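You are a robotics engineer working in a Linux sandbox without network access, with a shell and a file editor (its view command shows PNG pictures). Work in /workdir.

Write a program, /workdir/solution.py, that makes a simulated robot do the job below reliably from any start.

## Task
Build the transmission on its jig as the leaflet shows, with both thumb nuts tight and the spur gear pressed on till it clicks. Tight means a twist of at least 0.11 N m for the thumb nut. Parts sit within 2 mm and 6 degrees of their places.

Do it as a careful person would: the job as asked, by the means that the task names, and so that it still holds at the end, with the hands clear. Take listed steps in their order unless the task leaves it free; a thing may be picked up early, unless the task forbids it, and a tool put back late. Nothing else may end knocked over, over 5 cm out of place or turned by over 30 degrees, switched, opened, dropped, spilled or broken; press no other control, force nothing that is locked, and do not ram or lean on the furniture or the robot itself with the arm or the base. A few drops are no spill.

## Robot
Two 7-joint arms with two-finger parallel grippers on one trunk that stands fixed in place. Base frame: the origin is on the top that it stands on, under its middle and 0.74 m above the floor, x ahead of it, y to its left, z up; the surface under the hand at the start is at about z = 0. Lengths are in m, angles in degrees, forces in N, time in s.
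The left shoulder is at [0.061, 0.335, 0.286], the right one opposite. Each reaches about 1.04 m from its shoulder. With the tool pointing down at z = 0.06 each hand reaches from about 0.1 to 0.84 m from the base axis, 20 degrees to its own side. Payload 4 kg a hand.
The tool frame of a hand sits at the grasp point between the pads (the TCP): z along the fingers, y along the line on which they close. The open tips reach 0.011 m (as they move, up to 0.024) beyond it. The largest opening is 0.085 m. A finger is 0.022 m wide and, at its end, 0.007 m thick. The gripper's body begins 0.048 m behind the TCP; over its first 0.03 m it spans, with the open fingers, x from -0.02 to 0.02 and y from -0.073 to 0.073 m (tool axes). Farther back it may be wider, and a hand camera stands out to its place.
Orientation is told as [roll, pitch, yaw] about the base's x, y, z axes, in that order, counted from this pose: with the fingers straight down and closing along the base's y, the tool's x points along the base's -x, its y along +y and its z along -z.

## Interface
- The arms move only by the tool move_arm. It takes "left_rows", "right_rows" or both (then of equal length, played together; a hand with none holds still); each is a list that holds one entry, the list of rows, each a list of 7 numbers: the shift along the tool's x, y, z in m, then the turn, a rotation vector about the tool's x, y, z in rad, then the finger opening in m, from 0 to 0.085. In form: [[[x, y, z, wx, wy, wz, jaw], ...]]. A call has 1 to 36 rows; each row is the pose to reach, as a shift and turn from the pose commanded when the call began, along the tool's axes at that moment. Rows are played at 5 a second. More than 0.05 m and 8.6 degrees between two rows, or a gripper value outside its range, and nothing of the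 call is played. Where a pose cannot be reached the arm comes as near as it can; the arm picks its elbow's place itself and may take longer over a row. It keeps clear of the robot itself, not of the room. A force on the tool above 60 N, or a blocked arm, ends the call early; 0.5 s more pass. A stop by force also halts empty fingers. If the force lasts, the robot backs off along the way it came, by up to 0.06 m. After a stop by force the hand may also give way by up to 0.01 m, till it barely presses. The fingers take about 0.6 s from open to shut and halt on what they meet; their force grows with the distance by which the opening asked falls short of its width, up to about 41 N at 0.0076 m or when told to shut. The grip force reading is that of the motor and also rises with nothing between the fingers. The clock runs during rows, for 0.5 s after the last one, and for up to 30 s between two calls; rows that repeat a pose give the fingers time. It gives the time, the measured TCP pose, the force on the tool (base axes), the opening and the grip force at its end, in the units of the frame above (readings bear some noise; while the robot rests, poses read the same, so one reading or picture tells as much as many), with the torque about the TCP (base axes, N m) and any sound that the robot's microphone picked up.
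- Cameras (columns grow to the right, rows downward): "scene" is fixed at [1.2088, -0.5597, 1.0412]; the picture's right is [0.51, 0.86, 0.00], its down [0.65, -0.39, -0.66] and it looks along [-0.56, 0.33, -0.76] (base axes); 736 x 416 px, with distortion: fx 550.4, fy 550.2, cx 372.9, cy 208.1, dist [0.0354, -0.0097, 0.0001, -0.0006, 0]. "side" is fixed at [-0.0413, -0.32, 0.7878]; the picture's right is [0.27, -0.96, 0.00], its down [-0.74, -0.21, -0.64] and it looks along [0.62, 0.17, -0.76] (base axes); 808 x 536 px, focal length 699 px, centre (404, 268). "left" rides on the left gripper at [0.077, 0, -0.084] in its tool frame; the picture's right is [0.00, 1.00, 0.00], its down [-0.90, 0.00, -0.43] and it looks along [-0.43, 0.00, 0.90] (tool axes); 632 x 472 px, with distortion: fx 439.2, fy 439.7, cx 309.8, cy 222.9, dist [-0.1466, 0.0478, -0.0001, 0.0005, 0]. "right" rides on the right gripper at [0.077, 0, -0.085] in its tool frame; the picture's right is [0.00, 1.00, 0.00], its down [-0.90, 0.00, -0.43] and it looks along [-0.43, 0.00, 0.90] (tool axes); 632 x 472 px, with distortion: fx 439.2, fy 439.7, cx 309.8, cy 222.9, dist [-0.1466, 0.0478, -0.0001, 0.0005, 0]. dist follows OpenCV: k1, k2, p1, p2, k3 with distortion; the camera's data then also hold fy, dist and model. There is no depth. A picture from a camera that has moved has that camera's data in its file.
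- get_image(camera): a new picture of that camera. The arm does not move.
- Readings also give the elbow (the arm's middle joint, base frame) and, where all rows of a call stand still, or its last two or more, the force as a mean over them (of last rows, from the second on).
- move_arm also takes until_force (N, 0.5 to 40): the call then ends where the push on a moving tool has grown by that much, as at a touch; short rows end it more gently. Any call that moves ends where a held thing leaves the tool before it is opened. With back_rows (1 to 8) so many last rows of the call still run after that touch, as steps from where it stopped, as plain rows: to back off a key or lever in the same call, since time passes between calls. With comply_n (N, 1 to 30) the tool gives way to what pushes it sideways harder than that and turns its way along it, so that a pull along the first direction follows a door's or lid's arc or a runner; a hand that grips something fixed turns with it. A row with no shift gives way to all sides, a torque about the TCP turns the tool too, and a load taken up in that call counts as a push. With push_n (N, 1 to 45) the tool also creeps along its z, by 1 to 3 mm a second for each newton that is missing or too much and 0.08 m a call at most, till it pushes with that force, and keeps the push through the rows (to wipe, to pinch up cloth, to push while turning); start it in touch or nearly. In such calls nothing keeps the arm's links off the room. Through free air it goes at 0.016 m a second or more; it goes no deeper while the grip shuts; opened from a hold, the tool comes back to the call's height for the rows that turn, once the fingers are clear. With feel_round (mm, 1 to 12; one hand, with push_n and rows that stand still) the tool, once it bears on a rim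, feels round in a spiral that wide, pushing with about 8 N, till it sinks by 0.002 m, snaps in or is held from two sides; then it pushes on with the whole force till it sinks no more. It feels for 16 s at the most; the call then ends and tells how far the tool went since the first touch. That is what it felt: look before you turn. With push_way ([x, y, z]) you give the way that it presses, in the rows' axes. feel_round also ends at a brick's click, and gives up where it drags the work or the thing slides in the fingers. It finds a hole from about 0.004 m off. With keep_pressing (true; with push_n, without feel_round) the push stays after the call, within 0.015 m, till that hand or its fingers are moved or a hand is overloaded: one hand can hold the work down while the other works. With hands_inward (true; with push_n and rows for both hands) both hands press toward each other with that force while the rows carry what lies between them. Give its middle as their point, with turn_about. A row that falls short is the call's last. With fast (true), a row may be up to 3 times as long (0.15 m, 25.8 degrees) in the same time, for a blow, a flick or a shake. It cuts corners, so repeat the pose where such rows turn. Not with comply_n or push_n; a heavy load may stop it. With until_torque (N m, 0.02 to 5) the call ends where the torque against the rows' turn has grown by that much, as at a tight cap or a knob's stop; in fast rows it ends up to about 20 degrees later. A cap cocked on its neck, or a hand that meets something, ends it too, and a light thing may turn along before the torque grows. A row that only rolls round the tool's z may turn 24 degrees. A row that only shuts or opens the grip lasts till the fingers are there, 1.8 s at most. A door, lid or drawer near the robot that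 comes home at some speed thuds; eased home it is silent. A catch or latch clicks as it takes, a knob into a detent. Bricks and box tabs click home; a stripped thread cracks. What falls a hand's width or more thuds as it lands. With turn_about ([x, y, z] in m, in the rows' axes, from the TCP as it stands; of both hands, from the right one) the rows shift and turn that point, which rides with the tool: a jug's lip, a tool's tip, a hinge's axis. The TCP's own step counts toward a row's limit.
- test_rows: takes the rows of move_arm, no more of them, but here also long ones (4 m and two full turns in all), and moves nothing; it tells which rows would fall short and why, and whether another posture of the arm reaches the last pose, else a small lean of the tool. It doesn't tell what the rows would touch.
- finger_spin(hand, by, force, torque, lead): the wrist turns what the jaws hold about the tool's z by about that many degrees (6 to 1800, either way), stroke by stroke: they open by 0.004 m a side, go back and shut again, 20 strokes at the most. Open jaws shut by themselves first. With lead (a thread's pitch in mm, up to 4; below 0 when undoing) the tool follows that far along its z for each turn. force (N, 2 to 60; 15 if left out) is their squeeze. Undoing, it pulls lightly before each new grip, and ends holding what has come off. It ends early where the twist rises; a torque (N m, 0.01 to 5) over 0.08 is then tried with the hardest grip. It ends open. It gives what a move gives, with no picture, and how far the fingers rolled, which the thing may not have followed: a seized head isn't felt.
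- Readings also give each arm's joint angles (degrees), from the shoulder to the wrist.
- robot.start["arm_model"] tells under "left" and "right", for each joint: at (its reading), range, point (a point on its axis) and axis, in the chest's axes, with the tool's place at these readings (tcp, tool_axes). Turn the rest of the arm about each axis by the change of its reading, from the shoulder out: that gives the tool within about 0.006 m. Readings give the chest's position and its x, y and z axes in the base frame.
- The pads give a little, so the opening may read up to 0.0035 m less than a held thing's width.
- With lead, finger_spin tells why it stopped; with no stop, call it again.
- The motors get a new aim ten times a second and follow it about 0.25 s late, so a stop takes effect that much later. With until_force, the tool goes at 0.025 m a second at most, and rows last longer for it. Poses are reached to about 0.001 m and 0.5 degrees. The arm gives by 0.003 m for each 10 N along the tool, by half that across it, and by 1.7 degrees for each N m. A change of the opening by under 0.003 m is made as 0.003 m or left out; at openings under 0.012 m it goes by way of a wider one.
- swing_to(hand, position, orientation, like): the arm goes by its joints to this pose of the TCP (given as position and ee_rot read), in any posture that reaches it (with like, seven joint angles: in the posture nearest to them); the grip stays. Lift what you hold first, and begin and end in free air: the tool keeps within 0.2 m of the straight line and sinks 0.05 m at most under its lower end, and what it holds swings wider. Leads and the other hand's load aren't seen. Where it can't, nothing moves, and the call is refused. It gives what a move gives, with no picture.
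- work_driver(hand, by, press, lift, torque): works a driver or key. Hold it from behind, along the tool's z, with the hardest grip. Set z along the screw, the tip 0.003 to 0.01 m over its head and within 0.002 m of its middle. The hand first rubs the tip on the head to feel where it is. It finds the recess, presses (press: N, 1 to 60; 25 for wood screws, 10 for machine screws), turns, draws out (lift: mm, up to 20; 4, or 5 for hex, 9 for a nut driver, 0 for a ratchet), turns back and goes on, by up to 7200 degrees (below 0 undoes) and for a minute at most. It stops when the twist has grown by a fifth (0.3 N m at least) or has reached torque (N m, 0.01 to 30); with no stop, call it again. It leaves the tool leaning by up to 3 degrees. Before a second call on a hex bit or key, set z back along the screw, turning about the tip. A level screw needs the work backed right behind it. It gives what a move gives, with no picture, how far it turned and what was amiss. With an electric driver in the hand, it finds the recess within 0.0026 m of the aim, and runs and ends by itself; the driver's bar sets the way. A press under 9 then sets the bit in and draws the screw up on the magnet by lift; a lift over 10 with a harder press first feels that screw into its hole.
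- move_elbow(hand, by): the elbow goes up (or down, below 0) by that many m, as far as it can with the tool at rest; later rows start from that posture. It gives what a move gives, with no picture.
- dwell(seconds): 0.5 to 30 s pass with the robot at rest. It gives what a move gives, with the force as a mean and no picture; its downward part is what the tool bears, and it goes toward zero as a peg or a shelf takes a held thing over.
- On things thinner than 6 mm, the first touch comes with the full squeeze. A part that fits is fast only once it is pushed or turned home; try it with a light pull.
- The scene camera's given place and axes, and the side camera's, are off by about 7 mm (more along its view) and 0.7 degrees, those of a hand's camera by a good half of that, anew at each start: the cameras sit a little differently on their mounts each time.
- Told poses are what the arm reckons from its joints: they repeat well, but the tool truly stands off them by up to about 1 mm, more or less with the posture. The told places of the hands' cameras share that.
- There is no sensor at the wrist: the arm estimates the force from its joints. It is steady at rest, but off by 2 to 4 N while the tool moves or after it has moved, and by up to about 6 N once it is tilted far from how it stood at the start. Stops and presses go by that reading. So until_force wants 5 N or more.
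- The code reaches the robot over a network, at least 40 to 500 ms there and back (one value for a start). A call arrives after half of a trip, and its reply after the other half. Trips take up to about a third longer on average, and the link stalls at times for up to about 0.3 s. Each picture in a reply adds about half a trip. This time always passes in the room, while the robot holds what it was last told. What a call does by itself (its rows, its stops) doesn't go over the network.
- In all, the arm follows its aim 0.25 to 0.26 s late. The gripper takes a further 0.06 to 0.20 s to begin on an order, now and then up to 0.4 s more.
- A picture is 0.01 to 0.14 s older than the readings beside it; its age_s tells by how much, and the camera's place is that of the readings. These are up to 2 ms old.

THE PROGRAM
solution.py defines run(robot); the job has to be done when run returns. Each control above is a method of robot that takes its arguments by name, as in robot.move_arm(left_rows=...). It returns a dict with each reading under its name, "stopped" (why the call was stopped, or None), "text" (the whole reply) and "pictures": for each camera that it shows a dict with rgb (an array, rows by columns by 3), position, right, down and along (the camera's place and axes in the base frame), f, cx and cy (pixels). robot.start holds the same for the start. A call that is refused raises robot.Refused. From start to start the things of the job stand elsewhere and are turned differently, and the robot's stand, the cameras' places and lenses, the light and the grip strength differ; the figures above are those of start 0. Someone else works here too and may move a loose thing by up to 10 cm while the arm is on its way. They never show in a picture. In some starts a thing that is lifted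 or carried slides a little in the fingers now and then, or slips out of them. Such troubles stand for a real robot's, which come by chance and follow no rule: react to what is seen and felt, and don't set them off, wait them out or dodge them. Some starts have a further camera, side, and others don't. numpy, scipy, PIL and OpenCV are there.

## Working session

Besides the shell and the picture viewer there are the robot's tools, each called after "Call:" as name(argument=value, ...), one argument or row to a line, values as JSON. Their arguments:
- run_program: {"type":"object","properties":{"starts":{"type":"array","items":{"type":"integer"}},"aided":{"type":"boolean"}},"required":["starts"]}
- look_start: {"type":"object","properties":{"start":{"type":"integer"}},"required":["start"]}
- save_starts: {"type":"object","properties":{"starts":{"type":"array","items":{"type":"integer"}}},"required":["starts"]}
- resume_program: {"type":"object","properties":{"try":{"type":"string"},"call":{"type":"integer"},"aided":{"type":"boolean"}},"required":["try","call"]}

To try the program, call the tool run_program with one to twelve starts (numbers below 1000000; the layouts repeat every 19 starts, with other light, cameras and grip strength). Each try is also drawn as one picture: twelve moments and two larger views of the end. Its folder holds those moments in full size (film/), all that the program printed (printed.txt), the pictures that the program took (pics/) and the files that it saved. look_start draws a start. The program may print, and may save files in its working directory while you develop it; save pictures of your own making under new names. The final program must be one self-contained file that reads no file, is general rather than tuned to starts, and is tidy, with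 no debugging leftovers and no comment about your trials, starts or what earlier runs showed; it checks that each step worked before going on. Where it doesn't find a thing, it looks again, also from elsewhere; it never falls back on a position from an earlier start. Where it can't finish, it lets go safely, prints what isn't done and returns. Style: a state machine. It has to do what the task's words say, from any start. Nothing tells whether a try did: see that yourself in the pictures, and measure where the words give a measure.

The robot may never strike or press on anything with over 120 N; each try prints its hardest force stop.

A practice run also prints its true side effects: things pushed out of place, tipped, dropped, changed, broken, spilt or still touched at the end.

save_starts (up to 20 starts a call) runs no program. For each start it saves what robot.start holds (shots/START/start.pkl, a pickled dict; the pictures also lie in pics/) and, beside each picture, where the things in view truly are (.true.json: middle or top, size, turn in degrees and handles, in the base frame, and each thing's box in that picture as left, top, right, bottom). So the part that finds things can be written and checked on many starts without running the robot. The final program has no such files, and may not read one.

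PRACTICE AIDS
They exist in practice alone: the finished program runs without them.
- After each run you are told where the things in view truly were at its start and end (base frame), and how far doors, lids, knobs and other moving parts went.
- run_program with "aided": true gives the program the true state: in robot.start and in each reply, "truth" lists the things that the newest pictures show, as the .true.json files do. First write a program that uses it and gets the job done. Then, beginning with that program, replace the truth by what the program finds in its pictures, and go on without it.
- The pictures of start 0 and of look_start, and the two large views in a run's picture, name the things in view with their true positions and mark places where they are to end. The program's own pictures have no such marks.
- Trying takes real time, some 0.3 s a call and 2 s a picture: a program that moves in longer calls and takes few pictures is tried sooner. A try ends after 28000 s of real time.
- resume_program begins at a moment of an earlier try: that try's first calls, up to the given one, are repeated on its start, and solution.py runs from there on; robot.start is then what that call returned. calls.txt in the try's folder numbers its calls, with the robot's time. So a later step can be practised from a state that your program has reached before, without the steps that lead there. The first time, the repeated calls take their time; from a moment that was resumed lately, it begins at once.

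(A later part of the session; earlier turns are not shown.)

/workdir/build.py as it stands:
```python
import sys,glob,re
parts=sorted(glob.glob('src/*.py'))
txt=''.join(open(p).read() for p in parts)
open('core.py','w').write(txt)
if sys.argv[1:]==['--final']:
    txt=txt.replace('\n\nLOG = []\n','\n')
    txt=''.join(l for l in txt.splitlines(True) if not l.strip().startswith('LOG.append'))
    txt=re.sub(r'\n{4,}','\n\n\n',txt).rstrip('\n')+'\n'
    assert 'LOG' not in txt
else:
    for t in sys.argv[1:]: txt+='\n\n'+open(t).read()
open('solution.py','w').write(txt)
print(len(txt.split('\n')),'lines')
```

View /workdir/v/pk.png

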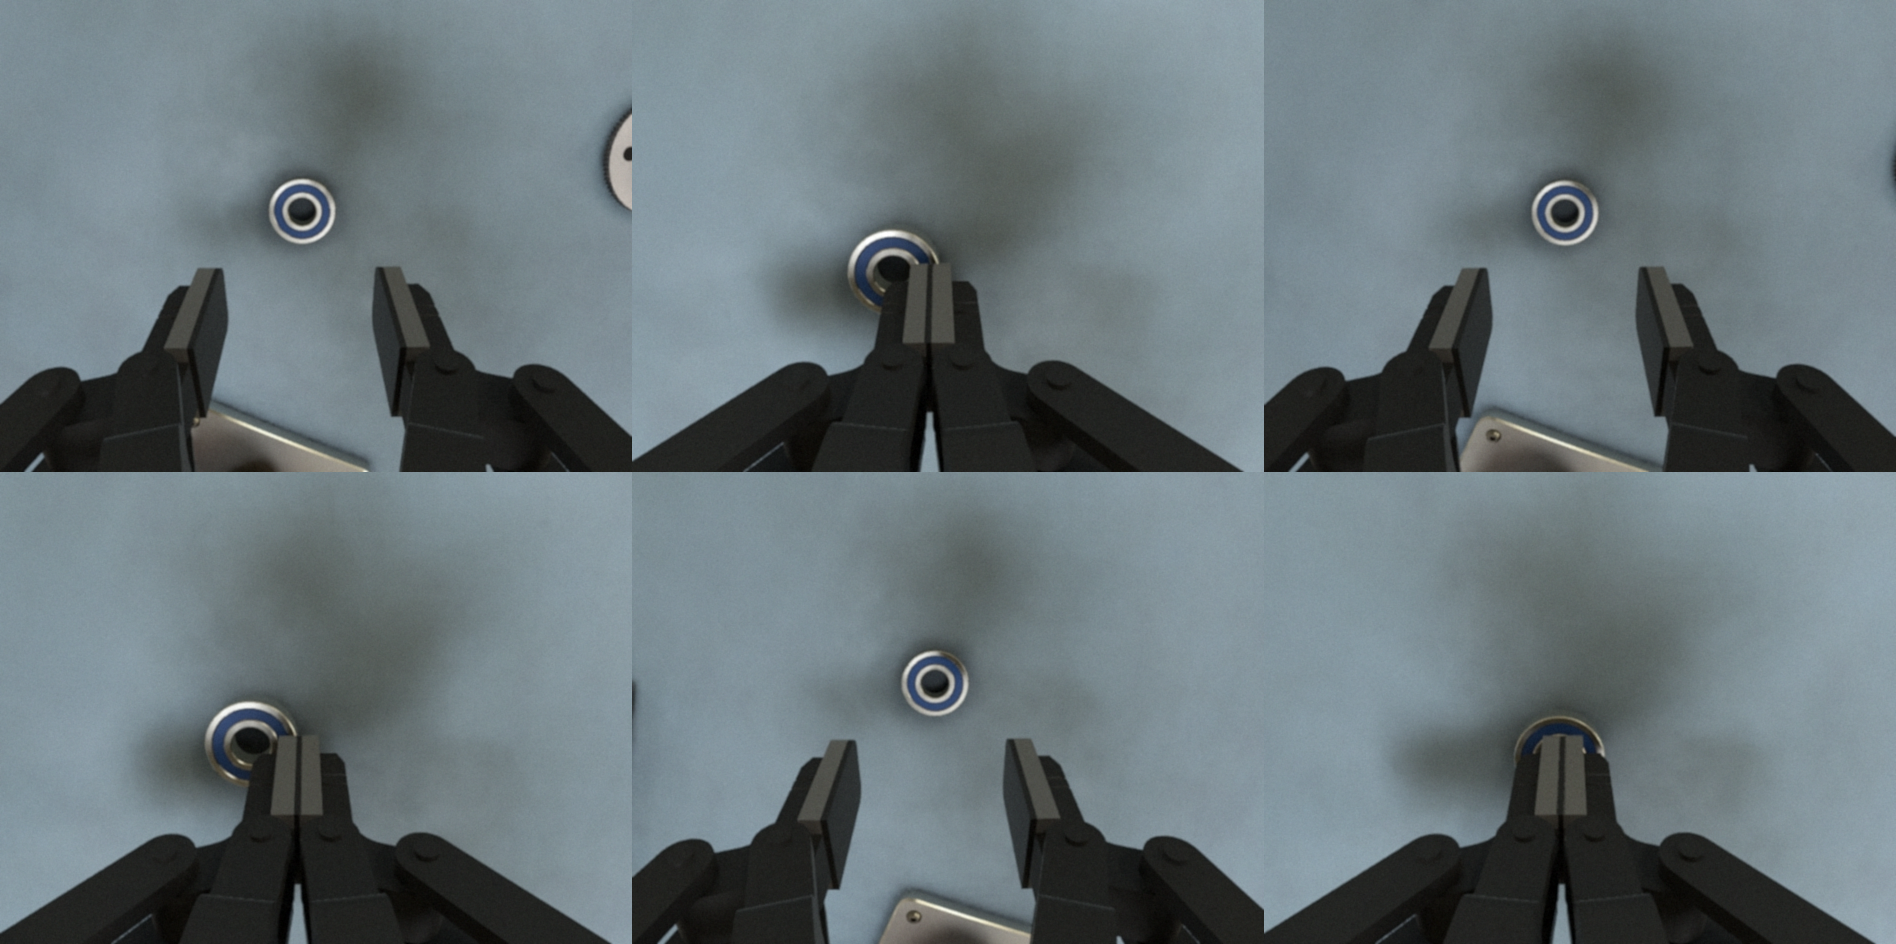

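```bash
cd /workdir; cat src/e_scene.py
```

```text
# ---------------------------------------------------------------- finding things

CELL = 4.0
GRID = np.stack(np.meshgrid(np.arange(110, 1010, CELL), np.arange(-364, 260, CELL), [0.0]), -1)[:, :, 0]
LEAFLET_SLOPE = 63.0
SURE = 0.55
WIDE_REACHES = (12, 9, 7, 5, 4, 3, 2.5, 2)

# The tilts in which a part lies still on a level top, and the yaws in which a large thing looks different.
RESTS = {BEARING: (0, 90), DIFFERENTIAL: (0, 40.5, 90, 126), IDLER: (0, 49, 90, 127), TOP_SHAFT: (0, 90),
         COVER: (0, 176), NUT: (0, 90, 180), SPUR: (0, 180)}
YAWS = {JIG: range(0, 360, 10), COVER: range(0, 360, 10), BLOCK: range(0, 180, 6)}
GEARS = (DIFFERENTIAL, IDLER, TOP_SHAFT)
PALE = (TOP_SHAFT, SPUR, DIFFERENTIAL)
VIVID = (COVER, NUT, IDLER)


def square(half, step, axes=np.eye(3)[:2]):
    ticks = np.arange(-half, half + 0.01, step)
    return np.stack(np.meshgrid(ticks, ticks), -1).reshape(-1, 2) @ axes


def resting(shape, axes, spot):
    """The thing turned by axes, with its middle over a spot and its lowest point at the spot's height."""
    middle = axes @ shape.centre
    return Thing(shape, frame(spot - [middle[0], middle[1], (shape.hull @ axes[2]).min()], axes))


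def attitude(yaw, tilt, spin=0):
    return turn(UP * yaw) @ turn([0, tilt, 0]) @ turn(UP * spin)


def attitudes(shape):
    """The axes of a shape for all the ways in which it can lie."""
    step = 20 if shape is COVER else 12
    return [attitude(yaw, tilt, spin) for tilt in range(0, 97 if shape is BEARING else 181, step)
            for yaw in np.linspace(0, 360, int(360 * np.sin(np.radians(tilt)) / step) + 1, endpoint=False)
            for spin in (range(0, 360, step) if shape is COVER else [0])]


def tilted(thing, tilt=None):
    """The thing turned about its middle to a tilt; a round one also gets its y axis level."""
    axes, shape = thing.pose[:3, :3], thing.shape
    axis = -axes[:, 2] if shape is BEARING and thing.tilt > 90 else axes[:, 2]
    turned = attitude(heading(axis), angle_between(axis, UP) if tilt is None else tilt)
    if shape is COVER:
        turned = turn(swing(axis, turned[:, 2])) @ axes
    return Thing(shape, frame(thing.centre - turned @ shape.centre, turned))


def showing(views, point):
    """The pictures that show a point, the nearest first."""
    return sorted([view for view in views if view.shows(point[None])[0]], key=lambda view: -view.scale(point))


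def with_news(views, shape):
    """The pictures that tell what is new on the jig; a vivid shape shows better by its paint."""
    return [view for view in views if view.news is not None and shape not in VIVID]


def bodies_of(things):
    return [body for thing in things for body in thing.bodies]


def from_above(views, paint, heights, known=()):
    """For each cell of the grid, the share of the pictures that show a paint at its height."""
    points = GRID + np.asarray(heights)[..., None] * UP
    found, seen = np.zeros((2,) + GRID.shape[:2])
    for view in views:
        uv = view.project(points)
        weight = sample(view.clear() * (1 - view.covered(bodies_of(known), 3)), uv)
        found, seen = found + weight * sample(view.paint(paint), uv), seen + weight
    return found / np.maximum(seen, 0.5)


def peaks(found, shape, count):
    """The spots of the grid round which most is found, in patches of the shape's size."""
    size, spots = 0.45 * shape.radius / CELL, []
    found = cv2.GaussianBlur(found, (0, 0), size) - 0.6 * cv2.GaussianBlur(found, (0, 0), 3 * size)
    found[np.linalg.norm(GRID - SHOULDER, axis=-1) > 1000] = 0
    while len(spots) < count and found.max() > 0.02:
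        spots.append(GRID[np.unravel_index(found.argmax(), found.shape)])
        found[np.abs(GRID - spots[-1]).max(-1) < max(17, shape.radius / 2)] = 0
    return spots


def outline_fits(shape, views, clues, centre, reach, options):
    """The shape in each of some attitudes, placed near a centre so that its outline takes in most clues; best first."""
    cell, own = shape.radius / 20, 26
    ticks, half = np.arange(-reach, reach + 0.01, max(1, cell)), int(own + 1.8 * reach / cell)
    centres = centre + np.stack(np.meshgrid(ticks, ticks, ticks), -1).reshape(len(ticks) ** 2, -1, 3)
    patches, fits = [], []
    for view, image in zip(views, clues):
        shrink, uv = view.scale(centre) * cell, view.project(centre[None])[0]
        grid = uv + shrink * np.stack(np.meshgrid(*[np.arange(-half, half + 1)] * 2), -1)
        patch = sample(cv2.GaussianBlur(image, (0, 0), shrink / 2), grid)
        patches.append((view, uv, shrink, patch, (view.project(centres) - uv) / shrink + half - own))
    for axes in options:
        thing = Thing(shape, frame(centre - axes @ shape.centre, axes))
        scores = -1e4 * (centres[..., 2] + thing.hull[:, 2].min() - centre[2] < -2.5)
        for view, uv, shrink, patch, places in patches:
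            outline = blot((2 * own + 1,) * 2, [(view.project(body) - uv) / shrink + own for body in thing.bodies])
            scores += sample(cv2.matchTemplate(patch, outline, cv2.TM_CCORR), places)
        fits.append((scores.max(), thing.moved(centres.reshape(-1, 3)[scores.argmax()] - centre)))
    return [thing for _, thing in sorted(fits, key=lambda fit: -fit[0])]


def calibrate(jig, views):
    """Finds the camera's error on its mount, and the jig, from pictures taken round the jig."""
    camera, sights = views[0].camera, []
    for view in views:
        starts = []
        for nearer, yaw in product((-8, 0, 8), (-6, -3, 0, 3, 6)):
            start = Thing(JIG, frame(nearer * unit(view.eye - jig.centre)) @ jig.pose @ flat(yaw=yaw))
            shifts = square(18, 1.5)
            scores = likeness(start, shifts, [view])[0]
            starts.append((scores.max(), Thing(JIG, frame(shifts[scores.argmax()]) @ start.pose)))
        tries = [align(start, [view], [8, 8, 8, 0.7, 0.7, 2], reaches=(6, 5, 4, 3, 2.5, 2, 2))
                 for _, start in sorted(starts, key=lambda s: -s[0])[:3]]
        seen, match = max(tries, key=lambda t: t[1])
        if match > 0.65:
            sights.append((view.told, carry(inverse(view.pose) @ seen.pose, JIG.points[::10])))
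    if len(sights) < 3:
        raise Trouble("the jig shows in too few pictures")

    def misfit(x):
        points = carry(flat(x[6], x[7], 0, x[8]), JIG.points[::10])
        apart = np.ravel([carry(told @ nudge(x), seen) - points for told, seen in sights])
        return np.r_[apart / np.sqrt(len(points)) / 0.3, x[:6] / [3, 3, 6, 0.4, 0.4, 0.4]]

    x = least_squares(misfit, np.r_[np.zeros(6), jig.pose[:2, 3], heading(jig.pose[:3, 0])]).x
    camera.error = nudge(x)
    View.clear.cache_clear()
    LOG.append(('calibrated', x, len(sights), np.sqrt((misfit(x)[:-6] ** 2).sum() / len(sights)) * 0.3))
    return Thing(JIG, flat(x[6], x[7], 0, x[8]))


def find_leaflet(views):
    """The leaflet, from the line along which its paper meets the table."""
    paper = from_above(views, "paper", 2.0).astype(np.float32)
    paper[GRID[..., 1] < 0] = 0
    best = (0.3, None)
    for yaw in np.arange(-40, 40.1, 1.0):
        turned = carry(flat(560, 120, 0, yaw), GRID - [560, -50, 0])
        strip = cv2.blur(sample(paper, (turned - GRID[0, 0])[..., :2] / CELL), (int(420 / CELL), 2),
                         borderType=cv2.BORDER_CONSTANT)
        step = strip[2:] - strip[:-2]
        row, column = np.unravel_index(step.argmax(), step.shape)
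        if step[row, column] > best[0]:
            foot = (turned[row, column] + turned[row + 1, column]) / 2
            best = step[row, column], flat(*foot, yaw) @ frame(axes=turn([LEAFLET_SLOPE, 0, 0]))
    return None if best[1] is None else Thing(LEAFLET, best[1])


class Scene:
    """What is known to stand on the table."""

    def __init__(self):
        self.things = []

    def near(self, point, reach, but=()):
        return [t for t in self.things if t not in but and np.linalg.norm(t.centre - point) < reach + t.shape.radius]

    def floor(self, points):
        """The height of what lies under points."""
        height = np.zeros(points.shape[:-1])
        for thing in self.things:
            if thing.shape in (JIG, BLOCK, COVER) and thing.tilt < 5:
                for level in sorted({s.z0 if s.hole else s.z1 for s in thing.shape.solids}):
                    z = thing.pose[2, 3] + level
                    under = thing.distance(points * [1, 1, 0] + (z - 0.7) * UP) < 0
                    height = np.where(under, np.maximum(height, z), height)
        return height

    def alike(self, shape):
        """The known things whose paint may be taken for the shape's."""
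        return [t for t in self.things if t.shape in (LEAFLET, shape) or shape in PALE and t.shape is not BLOCK]

    def painted(self, shape, views, known):
        """For each cell of the grid, how much of the shape's paint shows there beside the known things."""
        paint = shape.paints[0]
        return from_above(views, paint, self.floor(GRID) + shape.spots[shape.paints == paint, 2].mean(), known)

    def leads(self, shape, views):
        """Three spots where the shape's paint, or something new, shows beside the known things.

        Wood may pass for brass, so one at most lies on the gear block.
        """
        new = from_above(with_news(views, shape), "new", self.floor(GRID) + 10)
        spots = np.reshape(peaks(np.maximum(new, self.painted(shape, views, self.alike(shape))), shape, 15), (-1, 3))
        wooden = distances(spots + 10 * UP, [t for t in self.things if t.shape is BLOCK], 10) < 10
        return list(spots[~wooden | (np.cumsum(wooden) == 1)][:3])

    def settle(self, thing, views, but=(), painted=True):
        """Fits a resting thing to the pictures; gives it and how sure that is."""
        others = self.near(thing.centre, 80, but)
        large = thing.shape in YAWS
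        spread = [6, 6, 0.2, 0.15, 0.15, 6 if large or thing.tilt > 3 else 0.01]
        thing, match = align(thing, views, spread, others, reaches=WIDE_REACHES if large else (5, 4, 3, 2.5, 2, 2))
        return thing, sureness(thing, match, views, others, painted)

    def guesses(self, shape, seed, views):
        """The likeliest upright pose round a seed for each level and yaw, with its score."""
        shifts = square(max(12, shape.radius // 4), 1.5 if shape.radius < 40 else 3)
        others = self.near(seed, 80)
        levels = self.floor(seed + shifts)
        for level, yaw in product(np.unique(levels), YAWS.get(shape, [0])):
            if np.mean(levels == level) > 0.08:
                thing = resting(shape, turn(UP * yaw), seed + level * UP)
                edges, paints = likeness(thing, shifts, views, others)
                scores = (2 * edges + paints) - (levels != level)
                yield scores.max(), thing.moved(shifts[scores.argmax()])

    def free(self, thing):
        """Whether a thing stands in no known thing's place."""
        return not any(t.distance(thing.hull).min() < -4.5
                       or t.shape is thing.shape and np.linalg.norm(t.centre - thing.centre) < 8 for t in self.things)

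    def find(self, shape, views):
        """Looks for the upright shape on the bare table, then beside the known things, then on them."""
        spots, count = GRID[::5, ::5].reshape(-1, 3), 2 if shape in YAWS else 8
        best = None, 0.0
        for seeds in (peaks(self.painted(shape, views, self.things), shape, count),
                      peaks(self.painted(shape, views, [t for t in self.things if t.shape is LEAFLET]), shape, count),
                      [] if shape in YAWS else spots[self.floor(spots) > 0]):
            guesses = []
            for seed in seeds if best[1] < SURE else ():
                guesses += self.guesses(shape, seed, showing(views, seed + shape.centre[2] * UP)[:4])
            for _, guess in sorted(guesses, key=lambda g: -g[0])[:4]:
                thing, sure = self.settle(guess, showing(views, guess.centre)[:5])
                if sure > best[1] and self.free(thing):
                    best = thing, sure
        return best

    def clues(self, shape, view):
        """For each pixel, from -1 to 1, whether it shows something that is not known and may be the shape."""
        strange = np.clip(np.linalg.norm(view.colours()[..., :2], axis=-1) / 0.025 - 3.2, -1, 1)
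        strange = np.minimum(strange, 1 - 1.1 * view.covered(bodies_of(self.things), 3))
        telling = 1 - view.covered(bodies_of(self.alike(shape)), 3)
        own = view.paint(shape.paints[0]) * (telling + (view.screened(self.things) if shape in PALE else 0))
        return np.where(own + (0 if view.news is None else view.news) > 0, 1, strange) * view.clear()

    def poses(self, shape, views, clues, spot):
        """The poses near a spot that fit the pictures, each with how sure it is and how well it would lie so."""
        others, shifts = self.near(spot, 110), np.array(list(product(np.arange(-1.6, 1.7, 0.8), repeat=3)))
        starts, alike = [], np.s_[:3, ::2] if shape is COVER else np.s_[:3, 2:3]
        for thing in outline_fits(shape, views, clues, spot, 24, attitudes(shape)):
            untried = [rest for rest in RESTS[shape] if all(abs(start.tilt - rest) > 8 for start in starts)]
            unlike = all(angle_between(thing.pose[alike].T, start.pose[alike].T).max() > 30 for start in starts)
            if len(starts) < 4 and unlike or any(abs(thing.tilt - rest) < 6.1 for rest in untried):
                starts.append(thing)
        for start in starts:
            turns = turn(list(product(*[(-10, -5, 0, 5, 10)] * 2, (-10, -5, 0, 5, 10) if shape is COVER else [0])))
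            finer = outline_fits(shape, views, clues, start.centre, shape.radius / 5, start.pose[:3, :3] @ turns)
            axial = np.outer((-6, -3, 0, 3, 6) if shape in GEARS else [0], start.pose[:3, 2])
            finer = [likeliest(thing, np.concatenate(axial[:, None] + shifts), views, others) for thing in finer[:8]]
            finer.sort(key=lambda thing: -likeness(thing, np.zeros((1, 3)), views, others)[0][0])
            fits = [align(guess, views, [5, 5, 5, 10, 10, 10 if shape is COVER else 0.01], others,
                          guess.pose[:3, :3], (9, 7, 5, 4, 3, 2.5, 2, 2)) for guess in finer[:3]]
            thing, match = max(fits, key=lambda fit: fit[1])
            thing, low = tilted(thing), thing.hull[:, 2].min()
            gap = min([low] + [other.distance(thing.hull).min() for other in others])
            yield thing, sureness(thing, match, views, others), -0.1 * max(0, abs(gap) - 1.2)
            tilt = min(RESTS[shape], key=lambda rest: abs(rest - thing.tilt))
            level = min(self.floor(thing.hull), key=lambda height: abs(height - low))
            still = resting(shape, tilted(thing, tilt).pose[:3, :3], thing.centre * [1, 1, 0] + level * UP)
            yield *self.settle(still, views), 0.2 - 0.1 * max(0, abs(still.centre[2] - thing.centre[2]) - 1.2)

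    def study(self, shape, views, spot):
        """Looks for a shape that may lie any way up near a spot; gives it and how sure it is."""
        clues, others = [self.clues(shape, view) for view in views], self.near(spot, 110)
        poses, best = list(self.poses(shape, views, clues, spot)), (-np.inf, None, 0.0)
        counts = np.array([sum(len(view.edges(thing, others)[0]) for view in views) for thing, *_ in poses])
        for (thing, sure, likely), share in zip(poses, counts / max(1, counts.mean())):
            inside = np.concatenate([image[view.covered(thing.bodies, 0) > 0] for view, image in zip(views, clues)])
            filled = inside.sum() / max(1, len(inside))
            explained = share * likeness(thing, np.zeros((1, 3)), views, others)[0][0]
            score = sure + filled + likely + 3 * explained
            LOG.append(("pose", thing.centre, thing.tilt, sure, filled, likely, score))
            if score > best[0] and self.free(thing):
                best = score, thing, sure * np.clip(filled / 0.2, 0, 1)
        return best[1:]
```

```bash
cd /workdir; cat src/f_plan.py; python3 build.py dev/rec.py
```

```text
# ---------------------------------------------------------------- planning

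CAMERA_AHEAD = np.diag([1.0, -1.0, -1.0])
STAND_OFF = 60.0
MARGIN = 20.0
STEEPEST = 65.0
DRAG_JAW = 4.0
LEANS = (0, -10, 10, -20, 20, -28, 28, -35, 35, -41, 41, -47, 47, -53, 53)
ALL_ROUND = tuple(range(-180, 180, 9))
POST = Shape("post", [Solid(65, 0, 450)])
ROBOT_POSTS = [Thing(POST, flat(x, y)) for x, y in ((0, 0), (60, -335), (60, 335))]

# Tilts from which a part that is let go settles into the next lower one in which it lies still.
TOPPLES = {BEARING: (15, 30, 45), COVER: (20, 40, 55, 68), NUT: (8, 16, 24, 100, 110), SPUR: (20, 40, 55, 68)}


@dataclass
class Pinch:
    """Where the pads can pinch a shape: their tips lie at some depth beyond a point at one of some heights.

    The pinched faces end at top. fits tells whether the part can go into its seat from this pinch,
    if the tool does not lean.
    """
    width: float
    top: float
    heights: tuple
    spins: tuple = tuple(range(0, 360, 15))
    x: float = 0.0
    y: float = 0.0
    fits: bool = True
    leans: tuple = LEANS
    depths: tuple = (0,)


def rolling(width, heights, depths, **more):
    """A pinch across the widest disc, from any side, to turn a part over."""
    return Pinch(width, np.inf, heights, fits=False, leans=ALL_ROUND, depths=depths, **more)


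PINCHES = {
    BEARING: [Pinch(27.5, 8, (3.2, 4.4)), rolling(27.5, (4,), (2, 5, 9))],
    DIFFERENTIAL: [Pinch(11.1, 56.5, (36, 40, 45, 49)), rolling(51.6, (23.4,), (4, 8, 12))],
    IDLER: [Pinch(8.0, 38.8, (29.3, 31.5, 34)), rolling(29.0, (19,), (3, 6, 9))],
    TOP_SHAFT: [Pinch(9.9, 46.5, (31, 35, 39, 41.5)), rolling(21.0, (19.2,), (3, 7))],
    COVER: [Pinch(64.9, 14, (2.5, 5, 8), (0, -10, 10)),
            Pinch(64.9, 14, (2.5, 5, 8), (180, 170, 190), fits=False),
            *[Pinch(19.5, 14, (2.5, 5, 8), (spin,), STUD_X, y, False) for y in (-37, 37) for spin in (90, 270)],
            *[rolling(64.9, (7,), (2, 6, 10), spins=(spin,)) for spin in (0, 180)]],
    NUT: [Pinch(18.6, 13, (4, 6, 8.5)), rolling(18.6, (6, 10), (1.5, 4))],
    SPUR: [Pinch(17.7, 15, (7, 9, 11)), rolling(53.4, (2.5,), (3, 6, 9))],
}


@dataclass
class Grasp:
    """left is the least tilt in which the part can be set down from this grasp; below 0 it can be fitted."""
    tool: np.ndarray
    width: float
    jaw: float
    left: float
    cost: float

    @property
    def stand_off(self):
        return self.tool @ frame((0, 0, -STAND_OFF))


def distances(points, things, most):
    """How near each point comes to the things."""
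    room = np.full(points.shape[:-1], float(most))
    for thing in things:
        near = np.sum((points - thing.centre) ** 2, -1) < (thing.shape.radius + most) ** 2
        room[near] = np.minimum(room[near], thing.distance(points[near]))
    return room


def clearance(points, things, most=25.0):
    return distances(points, things, most).min()


def swept(points, way, step=5.0):
    """The points at steps along a straight way."""
    return points + np.linspace(0, 1, int(np.linalg.norm(way) / step) + 2)[:, None, None] * way


def turned_by(a, b):
    """The angle between the axes of poses."""
    return np.degrees(np.arccos(np.clip((np.sum(a[..., :3, :3] * b[..., :3, :3], (-1, -2)) - 1) / 2, -1, 1)))


def crowding(room):
    return 1.5 * max(0, 7 - room) ** 2


def slant(tools):
    return angle_between(tools[..., :3, 2], -UP)


def releases(shape, in_hand, width):
    """The tilts in which a held part can be set down, least first, each with the tool's pose over the spot."""
    lean = np.degrees(np.arctan2(-in_hand[0, 2], -in_hand[2, 2]))
    for tilt in sorted(RESTS[shape] + TOPPLES.get(shape, ())):
        for pitch in sorted({wrap(tilt - lean), wrap(-tilt - lean)}, key=abs):
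            part = resting(shape, turn([0, pitch, 0]) @ FINGERS_DOWN @ in_hand[:3, :3], np.zeros(3))
            tool = part.pose @ inverse(in_hand)
            if abs(pitch) <= STEEPEST and carry(tool, hand_points(width))[:, 2].min() > 1.5:
                yield tilt, tool


@lru_cache
def pinches_of(shape):
    """All pinches of a shape in its own frame: the tool's poses, the widths, the tilts left and the costs."""
    table = []
    for pinch in PINCHES[shape]:
        spins = frame((pinch.x, pinch.y, 0), turn(np.outer(pinch.spins, UP)))
        for lean, height, depth, offset in product(pinch.leans, pinch.heights, pinch.depths, (0, -7, 7)):
            tools = (spins @ frame(height * UP, turn([0, lean, 0]) @ CAMERA_AHEAD)
                     @ frame((offset, 0, depth - overhang(pinch.width))))
            left, release = next(releases(shape, inverse(tools[0]), pinch.width), (None, None))
            if left is None or shape.distance(carry(tools[0], hand_points(pinch.width + 2.6))).min() < 1.1:
                continue
            cost = abs(offset) + 1.5 * (max(pinch.depths) - depth + 4 if depth else height - min(pinch.heights))
            if pinch.fits and lean == 0:
                left = -1
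            else:
                bite = (pinch.top - height) * abs(np.cos(np.radians(lean)))
                cost += 45 + 0.6 * left + (slant(release) / 16) ** 2 + 4 * max(0, 6 - bite)
            table += [(tool, pinch.width, left, cost + 4 * (shape is COVER and spin % 90 > 0))
                      for tool, spin in zip(tools, pinch.spins)]
    return [np.array(column) for column in zip(*table)]


def grasp_options(part, others, tool, barred, most_turn):
    """The grasps of a part that are in reach and not plainly blocked, the cheapest first."""
    tools, widths, lefts, costs = pinches_of(part.shape)
    tools = part.pose @ tools
    backed, turns = tools @ frame((0, 0, -STAND_OFF)), turned_by(tools, tool)
    costs = (costs + 15 * ~(in_reach(tools, 1) & in_reach(backed, 1)) + 12 * np.abs(tools[:, 2, 1])
             + (slant(tools) / 16) ** 2 + turns / 25)
    usable = in_reach(tools) & in_reach(backed) & (slant(tools) < STEEPEST) & (turns <= most_turn)
    for failed in barred:
        usable &= turned_by(tools, failed) > 14
    options = sorted((costs[k] + extra, k, min(OPEN, widths[k] + spare))
                     for k in np.flatnonzero(usable) for spare, extra in ((16, 0), (8, 5)))
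    for first in range(0, len(options), 100):
        batch = options[first:first + 100]
        points = np.array([carry(tools[k], hand_sketch(jaw)) for _, k, jaw in batch])
        for (cost, k, jaw), room in zip(batch, np.minimum(distances(points, others, 2), points[..., 2]).min(1)):
            if room > 1:
                yield Grasp(tools[k], widths[k], jaw, lefts[k], cost)


def best_grasp(part, others, tool, barred=(), most_turn=180):
    """The cheapest grasp at which the hand touches nothing else, or None."""
    best = None
    for grasp in islice(grasp_options(part, others, tool, barred, most_turn), 1500):
        if best and best.cost <= grasp.cost:
            break
        shut = carry(grasp.tool, hand_points(grasp.width + 2.6))
        coming = swept(carry(grasp.tool, hand_points(grasp.jaw)), -STAND_OFF * grasp.tool[:3, 2], 8)
        room = min(clearance(shut, others, 7), clearance(coming, others, 7))
        grasp.cost += crowding(room)
        if room > 1 and min(shut[:, 2].min(), coming[..., 2].min()) > 1.2 and clearance(coming, [part], 2) > 1.1:
            best = min(best or grasp, grasp, key=lambda g: g.cost)
    return best


def between_pads(in_hand, meant, middle):
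    """A part's pose in the tool frame once the pads have squared and centred it; meant is the tool on the part."""
    axis = in_hand[:3, 2]
    axes = turn(swing(axis, axis * [1, 0, 1])) @ in_hand[:3, :3]
    return frame(carry(in_hand, meant[None, :3, 3])[0] * [1, 0, 1] + [0, middle, 0] - axes @ meant[:3, 3], axes)


def set_downs(shape, in_hand, width, here, bare, things):
    """Tool poses that set a held part down on a free spot from where a better grasp takes it, with how it then lies."""
    spots = GRID[::6, ::6][minimum_filter(bare, int(2 * shape.radius / CELL) + 6)[::6, ::6]]
    spots = spots[(spots[:, 0] > 360) & (spots[:, 0] < 700) & (np.abs(spots[:, 1] + 140) < 140)]
    room = np.min([thing.distance(spots[:, None] + np.outer([4, 20, 40], UP)).min(1) for thing in things], 0)
    costs = np.linalg.norm(spots - here[:3, 3], axis=1) / 30 + np.maximum(0, 50 + shape.radius - room)
    body = np.r_[hand_points(width + 12), carry(in_hand, shape.hull)]
    for tilt, release in releases(shape, in_hand, width):
        rest = max(rest for rest in RESTS[shape] if rest <= tilt)
        for spot in spots[np.argsort(costs)[:24:2]]:
            tools = frame(spot, turn(np.outer(range(0, 360, 20), UP))) @ release
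            for tool in tools[np.argsort(turned_by(tools, here))]:
                ways = np.array([tool, frame(45 * UP) @ tool, tool @ frame((0, 0, -STAND_OFF))])
                if in_reach(ways, 1).all() and clearance(swept(carry(tool, body), 45 * UP, 15), things) > 12:
                    lying = resting(shape, tilted(Thing(shape, tool @ in_hand), rest).pose[:3, :3], spot)
                    grasp = best_grasp(lying, things, tool)
                    if grasp and grasp.left < rest and (rest > 0 or grasp.cost < 15):
                        yield tool, lying


def drags(part, others, here):
    """Tool poses with the finger tips on a part's top, each with a step to where the part can be grasped."""
    top = np.r_[part.centre[:2], part.hull[:, 2].max() + overhang(DRAG_JAW)]
    tools = frame(top, turn(np.outer(range(0, 360, 30), UP)) @ FINGERS_DOWN)
    steps = [size * turn(UP * yaw)[:, 0] for size in (10, 20) for yaw in range(0, 360, 45)]
    ends = [(best_grasp(part.moved(step), others, here), step) for step in steps
            if clearance(swept(part.hull + 2 * UP, step, 2), others) > -0.5]
    for _, step in sorted([end for end in ends if end[0]], key=lambda end: end[0].cost):
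        for tool in tools[np.argsort(turned_by(tools, here))]:
            hand = np.concatenate(swept(carry(tool, hand_points(DRAG_JAW)), step))
            if in_reach(tool) and clearance(swept(hand, 30 * UP, 10), others) > 1:
                yield tool, step


def way_out(part, others):
    """The step aside that lets a part rise freely, and the room that it then has."""
    def room(step):
        return clearance(swept(carry(part.pose, part.shape.hull) + step + 4 * UP, 60 * UP, 3), others, 4)

    steps = [np.zeros(3)] + [size * turn(UP * yaw)[:, 0] for size in (4, 8) for yaw in range(0, 360, 30)]
    step = max(steps, key=lambda s: room(s) - 0.05 * np.linalg.norm(s))
    return step, room(step)


def viewpoints(point, camera, things):
    """Tool poses in reach from which the camera looks at a point, with the directions it looks in."""
    yaw, lean, side, far = np.array(list(product(range(0, 360, 20), (0, 15, 30, 42), range(0, 360, 45), (190, 240)))).T
    axes = turn(lean[:, None] * turn(np.outer(side, UP))[:, :, 0]) @ turn(np.outer(yaw, UP))
    eyes = frame(axes=axes @ FINGERS_DOWN) @ camera.on_tool
    tools = frame(point - eyes[:, :3, 3] - far[:, None] * eyes[:, :3, 2], axes @ FINGERS_DOWN)
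    for k in np.flatnonzero(in_reach(tools, 1) & (eyes[:, 2, 2] < -0.6) & ((lean > 0) | (side == 0))):
        hand = carry(tools[k], hand_points(OPEN))
        if hand[:, 2].min() > 75 and clearance(hand, things) > 20:
            yield tools[k], eyes[k, :3, 2], lean[k] / 3 + far[k] / 5


def routes(arm, goal, body, things, step):
    """Ways to a tool pose, as rows, along which the body (points in the tool frame) keeps clear; the lowest first."""
    start, end = stance_of(arm.aim), stance_of(goal)
    ends = carry(np.array([arm.aim, goal]), body)[:, None]
    at_ends = np.minimum(distances(ends, things, MARGIN), ends[..., 2]).min(-1, keepdims=True) - 1.5
    end[5] = start[5] + wrap(end[5] - start[5])
    heights = [0] + [height for height in (80, 110, 140, 170, 220) if height > min(start[2], end[2]) + 10]
    for by_home, height, extra_turn in product((False, True), heights, (0, -360, 360)):
        last = end + [0, 0, 0, 0, 0, extra_turn]
        high = [np.r_[s[:2], max(s[2], height), s[3:]] for s in (start, last)]
        middle = [np.r_[HOME[:5], (start[5] + last[5]) / 2]] if by_home else []
        stances = [start, high[0], *middle, high[1], last]
        poses = tool_pose(between(stances, 12, 4))
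        roll = np.unwrap(np.r_[arm.roll, posture(poses)[3]], period=360)
        if abs(roll[-1]) < 180 and in_reach(poses[3:], -0.5).all():
            points = carry(poses, body)
            needed = (at_ends + 0.3 * np.linalg.norm((points - ends)[..., :2], axis=-1)).min(0)
            if np.all(np.minimum(distances(points, things, MARGIN), points[..., 2]) >= np.minimum(needed, MARGIN - 2)):
                yield tool_pose(between(stances, step))
1918 lines
```

Call:
run_program(
  starts=[134,131],
)

```text
start 134: the program ran to its end; ended at 1060 s after 538 calls; force stops 0; side effects: none; picture: runs/045_start134/film.png
truly, at the start (base frame, m): differential gear middle [0.437, -0.116, 0.029], turned -24.0 degrees; idler gear middle [0.369, -0.206, 0.02], turned -132.0 degrees; top shaft middle [0.447, 0.038, 0.03], turned -103.0 degrees; large ball bearing middle [0.732, -0.114, 0.004], turned -68.0 degrees; large ball bearing middle [0.393, 0.065, 0.004], turned 151.0 degrees; gear cover middle [0.527, -0.237, 0.01], turned -29.0 degrees; thumb nut middle [0.615, 0.025, 0.007], turned -145.0 degrees; thumb nut middle [0.514, 0.03, 0.007], turned 144.0 degrees; spur gear middle [0.821, -0.161, 0.008], turned -8.0 degrees; leaflet middle [0.451, 0.217, 0.133], turned 5.0 degrees; gear block middle [0.35, -0.025, 0.011], turned 0.0 degrees
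truly, at the end (base frame, m): differential gear middle [0.514, -0.07, 0.05], turned -39.0 degrees; idler gear middle [0.555, -0.07, 0.046], turned -131.0 degrees; top shaft middle [0.58, -0.07, 0.056], turned -115.0 degrees; large ball bearing middle [0.514, -0.07, 0.062], turned -68.0 degrees; large ball bearing middle [0.514, -0.07, 0.033], turned -134.0 degrees; gear cover middle [0.539, -0.07, 0.054], turned 0.0 degrees; thumb nut middle [0.544, -0.108, 0.065], turned -178.0 degrees; thumb nut middle [0.544, -0.032, 0.065], turned 122.0 degrees; spur gear middle [0.58, -0.07, 0.08], turned -8.0 degrees; gear block middle [0.35, -0.025, 0.011], turned 0.0 degrees; leaflet middle [0.451, 0.217, 0.133], turned 5.0 degrees
differential gear: the part is not where it was
The transmission is built.

start 131: the program ran to its end; ended at 1294 s after 584 calls; force stops 0; side effects: none; picture: runs/045_start131/film.png
truly, at the start (base frame, m): differential gear middle [0.213, 0.018, 0.029], turned -25.0 degrees; idler gear middle [0.519, -0.15, 0.015], turned 163.0 degrees; top shaft middle [0.432, -0.167, 0.03], turned 153.0 degrees; large ball bearing middle [0.408, -0.107, 0.004], turned -42.0 degrees; large ball bearing middle [0.402, -0.216, 0.004], turned -101.0 degrees; gear cover middle [0.75, -0.096, 0.01], turned -130.0 degrees; thumb nut middle [0.523, -0.181, 0.007], turned -2.0 degrees; thumb nut middle [0.758, 0.046, 0.007], turned -70.0 degrees; spur gear middle [0.664, 0.061, 0.008], turned -22.0 degrees; leaflet middle [0.463, 0.227, 0.133], turned -4.0 degrees; gear block middle [0.35, -0.025, 0.011], turned 0.0 degrees
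truly, at the end (base frame, m): differential gear middle [0.514, -0.07, 0.05], turned -25.0 degrees; idler gear middle [0.555, -0.07, 0.046], turned -118.0 degrees; top shaft middle [0.58, -0.07, 0.056], turned 152.0 degrees; large ball bearing middle [0.514, -0.07, 0.033], turned 153.0 degrees; large ball bearing middle [0.514, -0.071, 0.062], turned -105.0 degrees; gear cover middle [0.54, -0.07, 0.054], turned 0.0 degrees; thumb nut middle [0.544, -0.032, 0.065], turned -25.0 degrees; thumb nut middle [0.544, -0.108, 0.065], turned -104.0 degrees; spur gear middle [0.58, -0.07, 0.08], turned -21.0 degrees; gear block middle [0.35, -0.025, 0.011], turned 0.0 degrees; leaflet middle [0.463, 0.227, 0.133], turned -4.0 degrees
upper bearing: not in the fingers, which read 0.0 mm
The transmission is built.
```

```bash
cd /workdir; cat src/d_vision.py; cat runs/044_start134/pics/434_right.json; cat st.py | head -30
```

```text
# ---------------------------------------------------------------- pictures

# Lowest and highest log red and log blue (over green) and log brightness, against the table's.
PAINTS = {
    "table": ((-0.05, -0.05, -1.0), (0.05, 0.05, 1.0)),
    "steel": ((0.05, -0.33, -1.3), (0.25, -0.03, 2.0)),
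    "white": ((0.07, -0.18, -0.2), (0.2, -0.02, 2.0)),
    "paper": ((0.07, -0.25, -0.5), (0.25, -0.02, 2.0)),
    "black": ((0.02, -0.42, -4.0), (0.3, -0.01, -0.7)),
    "cream": ((0.08, -0.4, -0.5), (0.21, -0.19, 2.0)),
    "brass": ((0.03, -2.0, -2.0), (0.34, -0.42, 2.0)),
    "wood": ((0.25, -0.52, -1.0), (0.46, -0.24, 1.0)),
    "red": ((0.5, -0.4, -3.0), (3.0, 0.15, 1.0)),
    "blue": ((-5.0, 0.02, -3.0), (-0.38, 0.8, 1.0)),
    "navy": ((-0.38, 0.06, -1.5), (0.12, 0.6, 1.0)),
}


def log_colours(rgb):
    r, g, b = np.moveaxis(np.log(cv2.GaussianBlur(rgb.astype(np.float32), (0, 0), 0.8) + 6), -1, 0)
    return np.stack([r - g, b - g, (r + g + b) / 3], -1)


def sample(image, uv):
    rows = uv.astype(np.float32).reshape(len(uv), -1, 2)
    values = cv2.remap(image, rows[..., 0], rows[..., 1], cv2.INTER_LINEAR, borderMode=cv2.BORDER_CONSTANT)
    return values.reshape(uv.shape[:-1] + image.shape[2:])


def blot(size, outlines):
    """A picture with 1 inside the outlines, each a set of pixels."""
    mask = np.zeros(size, np.float32)
    for uv in outlines:
        cv2.fillConvexPoly(mask, cv2.convexHull((16 * uv).astype(np.int32)), 1, shift=4)
    return mask


def nudge(x):
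    return frame(x[:3], turn(x[3:6]))


class Camera:
    """The hand camera: where it sits on the tool, how far off that it truly is, the table's hue."""

    def __init__(self, picture, tool):
        axes = Rotation.from_matrix(np.array([picture["right"], picture["down"], picture["along"]], float).T)
        self.on_tool = inverse(tool) @ frame(np.array(picture["position"]) * 1000, axes.as_matrix())
        self.error = np.eye(4)
        self.table_hue = None


class View:
    """One picture of the hand camera; news is 1 where it shows something that an earlier one did not."""

    def __init__(self, camera, picture, tool, gap):
        self.camera, self.tool, self.gap = camera, tool, gap
        self.rgb, self.news = picture["rgb"], None
        self.told = tool @ camera.on_tool
        self.focal = np.array([picture["f"], picture.get("fy", picture["f"])])
        self.middle = np.array([picture["cx"], picture["cy"]])
        self.lens = np.array(picture.get("dist", np.zeros(5)), float)

    @property
    def pose(self):
        return self.told @ self.camera.error

    @property
    def eye(self):
        return self.pose[:3, 3]

    def pixels(self, q):
        """Where points given in the camera's frame show."""
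        x, y = (np.clip(q[..., k] / np.maximum(q[..., 2], 1), -1.3, 1.3) for k in (0, 1))
        k1, k2, p1, p2, k3 = self.lens
        r = x * x + y * y
        gain = 1 + r * (k1 + r * (k2 + r * k3))
        bent = np.stack([x * gain + 2 * p1 * x * y + p2 * (r + 2 * x * x),
                         y * gain + 2 * p2 * x * y + p1 * (r + 2 * y * y)], -1)
        return bent * self.focal + self.middle

    def project(self, points):
        return self.pixels(carry(inverse(self.pose), points))

    def covered(self, bodies, margin=2):
        """1 where the bodies, each a set of points, show, and in a margin round them."""
        return cv2.dilate(blot(self.rgb.shape[:2], map(self.project, bodies)), np.ones((2 * margin + 1,) * 2))

    def screened(self, things):
        """1 where a dark or vivid solid of the things should show, but does not."""
        mask = np.zeros(self.rgb.shape[:2], np.float32)
        layers = [pair for t in things for pair in zip(t.bodies, (s.paint for s in t.shape.solids if not s.hole))]
        for body, paint in sorted(layers, key=lambda layer: layer[0][:, 2].max()):
            hidden = 1 - self.paint(paint) if paint in ("black", "brass", "red", "blue") else 0
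            mask = np.where(self.covered([body], 0) > 0, hidden, mask)
        return cv2.erode(mask, np.ones((3, 3)))

    @lru_cache(16)
    def clear(self):
        """1 where the picture shows the room, 0 on the fingers and the border."""
        fingers = self.covered([carry(self.tool, box) for box in finger_boxes(self.gap)])
        return np.pad(1 - fingers[6:-6, 6:-6], 6)

    def shows(self, points, things=()):
        seen = sample(self.clear(), self.project(points)) > 0.9
        for thing in things:
            if seen.any():
                seen[seen] = ~thing.hides(points[seen], self.eye)
        return seen

    @lru_cache(10)
    def colours(self):
        colours = log_colours(self.rgb) - np.r_[self.camera.table_hue, 0].astype(np.float32)
        table = np.linalg.norm(colours[..., :2], axis=-1) < 0.06
        colours[..., 2] -= np.median(colours[..., 2][table if table.any() else ~table])
        return colours

    @lru_cache(24)
    def paint(self, name):
        """1 where the picture has a paint, 0 elsewhere."""
        return self.news if name == "new" else cv2.inRange(self.colours(), *PAINTS[name]).astype(np.float32) / 255

    def compare(self, before, where):
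        """Notes where this picture is unlike an earlier one from the same place."""
        then, now, window = before.colours(), self.colours(), np.ones((5, 5))
        apart = np.maximum(now - cv2.dilate(then, window), cv2.erode(then, window) - now)
        self.news = where * (apart > [0.1, 0.1, 0.3]).any(-1)

    @lru_cache(14)
    def grain(self, blur):
        """The direction of the edges at each pixel, as cosine and sine of twice its angle."""
        soft = cv2.GaussianBlur(np.sqrt(self.rgb, dtype=np.float32), (0, 0), blur)
        gx, gy = (cv2.Sobel(soft, cv2.CV_32F, k, 1 - k) * (blur / 8) for k in (1, 0))
        xx, yy, xy = (gx * gx).sum(-1), (gy * gy).sum(-1), (gx * gy).sum(-1)
        return np.stack([xx - yy, 2 * xy], -1) * (self.clear() / (xx + yy + 0.3 ** 2))[..., None]

    def edges(self, thing, others):
        """The visible edge points of a thing, in its own frame, and their normals in the picture."""
        points, tangents = thing.shape.edges(carry(inverse(thing.pose), self.eye[None])[0])
        seen = self.shows(carry(thing.pose, points), [thing, *others])
        points, tangents = points[seen], tangents[seen]
        way = unit(self.project(carry(thing.pose, points + 0.05 * tangents)) - self.project(carry(thing.pose, points)))
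        return points, way[:, ::-1] * [1, -1]

    def scale(self, point):
        """Pixels for each mm at a point."""
        return self.focal[0] / np.linalg.norm(point - self.eye)

    def nearest_edges(self, uv, normals, reach, breadth):
        """For each pixel, the offset along its normal to the likeliest edge, and that edge's contrast."""
        steps = np.arange(-np.ceil(reach) - 3, np.ceil(reach) + 3.1, 0.5)
        across = uv[:, None] + steps[:, None] * normals[:, None]
        along = (normals[:, ::-1] * [1, -1])[:, None]
        profile = np.mean([sample(self.rgb, across + k * breadth * along) for k in np.linspace(-1, 1, 5)], 0)
        slope = 2 * np.linalg.norm(gaussian_filter1d(profile, 1.6, axis=1, order=1), axis=2)
        peak = (slope == maximum_filter(slope, (1, 3))) & (np.abs(steps) <= reach)
        appeal = peak * np.sqrt(slope) * np.exp(-(steps / reach) ** 2)
        best = np.clip(appeal.argmax(1), 1, len(steps) - 2)
        before, at, after = (slope[np.arange(len(uv)), best + k] for k in (-1, 0, 1))
        offset = steps[best] + 0.25 * (before - after) / np.minimum(before - 2 * at + after, -1e-6)
        return np.where(peak.any(1), offset, reach), at * peak.any(1)


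def align(thing, views, spread, others=(), axes=np.eye(3), reaches=(4, 3, 2.5, 2, 2)):
    """Fits a thing's edges to the pictures; gives the moved thing and the share of its edges that match.

    spread tells how far it may shift along, and turn about, the given axes. Where there are several
    pictures, each may also shift a little by itself, for the arm's error in its posture.
    """
    slack = [0.5 * view.scale(thing.centre) if len(views) > 1 else 0.001 for view in views]
    pivot, spread = frame(thing.centre, axes), np.r_[spread, np.repeat(slack, 2)]
    local, x = inverse(pivot) @ thing.pose, np.zeros(len(spread))
    for reach in reaches:
        now = Thing(thing.shape, pivot @ nudge(x) @ local)
        trials = np.array([pivot @ nudge(x[:6] + 0.01 * step) @ local for step in np.eye(6)])
        normal, pull, matches = np.diag(spread ** -2), -x / spread ** 2, []
        for k, view in enumerate(views):
            points, normals = view.edges(now, others)
            if len(points) < 8:
                continue
            own, slopes = slice(6 + 2 * k, 8 + 2 * k), np.zeros((len(x), len(points)))
            uv, scale = view.project(carry(now.pose, points)), view.scale(now.centre)
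            offset, contrast = view.nearest_edges(uv + x[own], normals, reach, max(1.0, 1.1 * scale))
            slopes[:6], slopes[own] = np.sum((view.project(carry(trials, points)) - uv) * normals, -1) / 0.01, normals.T
            weight = np.clip(contrast / 8 - 0.15, 0, 1) / (1 + (3 * offset / reach) ** 2)
            weight /= max(1, weight.sum() / 25)
            normal += (slopes * weight) @ slopes.T
            pull += (slopes * weight) @ offset
            matches.append((np.abs(offset) < 0.7 + 0.3 * scale) & (contrast > 2.5))
        x += np.linalg.solve(normal, pull)
    return Thing(thing.shape, pivot @ nudge(x) @ local), np.concatenate(matches).mean() if matches else 0.0


def likeness(thing, shifts, views, others=()):
    """How well the pictures show the thing's edges and its paints, at each of some shifts."""
    edges, paints = [], []
    for view in views:
        points, normals = view.edges(thing, others)
        if len(points) < 8:
            continue
        slide = view.project(thing.centre + shifts) - view.project(thing.centre[None])
        uv = view.project(carry(thing.pose, points)) + slide[:, None]
        twice = np.c_[normals[:, 0] ** 2 - normals[:, 1] ** 2, 2 * normals[:, 0] * normals[:, 1]]
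        blur = 1.0 if view.scale(thing.centre) < 1.8 else 1.8
        edges.append(np.sum(sample(view.grain(blur), uv) * twice, -1))
        spots = carry(thing.pose, thing.shape.spots)
        seen = view.shows(spots, [thing, *others])
        for name in set(thing.shape.paints[seen]):
            uv = view.project(spots[seen & (thing.shape.paints == name)]) + slide[:, None]
            paints.append(sample(view.paint(name), uv))
    if not paints:
        return np.zeros(len(shifts)), np.zeros(len(shifts))
    return np.hstack(edges).mean(1), np.hstack(paints).mean(1)


def likeliest(thing, shifts, views, others=()):
    """The thing at that shift where the pictures look most like it."""
    edges, paints = likeness(thing, shifts, views, others)
    return thing.moved(shifts[np.argmax(2 * edges + paints)])


def sureness(thing, match, views, others, painted=True):
    """How sure it is that the pictures show a fitted thing, from 0 to 1."""
    edges, paints = likeness(thing, np.zeros((1, 3)), views, others)
    return match * np.clip(edges[0] / 0.15, 0, 1) * (min(1, paints[0] / 0.5) if painted else 1)


def slide(thing, before, after):
    """By how many pixels a held thing shows shifted from one picture to the next; inf if it looks unlike."""
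    on = before.covered(thing.bodies)[..., None]
    then, now = before.grain(1.2) * on, after.grain(1.2)
    scores = cv2.matchTemplate(now, then[16:-16, 16:-16], cv2.TM_CCORR)
    if scores.max() < 0.25 * np.linalg.norm(then) * np.linalg.norm(now * on):
        return np.inf
    return np.linalg.norm(np.array(np.unravel_index(scores.argmax(), scores.shape)) - 16)


LOG = []
{"position": [0.767, -0.0051, 0.1836], "right": [0.4531, -0.8914, 0.0003], "down": [-0.8588, -0.4364, 0.2685], "along": [-0.2393, -0.1218, -0.9633], "f": 439.2, "cx": 309.8, "cy": 222.9, "fy": 439.7, "dist": [-0.1466, 0.0478, -0.0001, 0.0005, 0], "model": "radial", "age_s": 0.017}# offline access to saved job states: job=state(run,call)
from t_views import *
import types
_src=open('dev/rec.py').read()
_a=_src.index('_SH={');_b=_src.index('def _save')
import pickle as _pk
RESUME=[None]
exec(_src[_a:_b])
class FakeArm: pass
def state(run,call,name=None):
    RESUME[0]=run
    with open(f'runs/{run}/states.pkl','rb') as f:
        while True:
            c,nm,d,aim,jaw,heard=_pk.load(f)
            if c==call and name in (None,nm): break
    job=Job.__new__(Job);memo={};job.__dict__.update({k:_unpack(v,memo) for k,v in d.items()})
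    job.arm=FakeArm();job.arm.aim,job.arm.jaw=aim,jaw
    return job
def vw(job,run,n):
    d=pickle.load(open(f'runs/{run}/v{n:03d}.pkl','rb'));v=View(job.camera,d['pic'],d['tool'],d['gap']);v.d=d;return v
```

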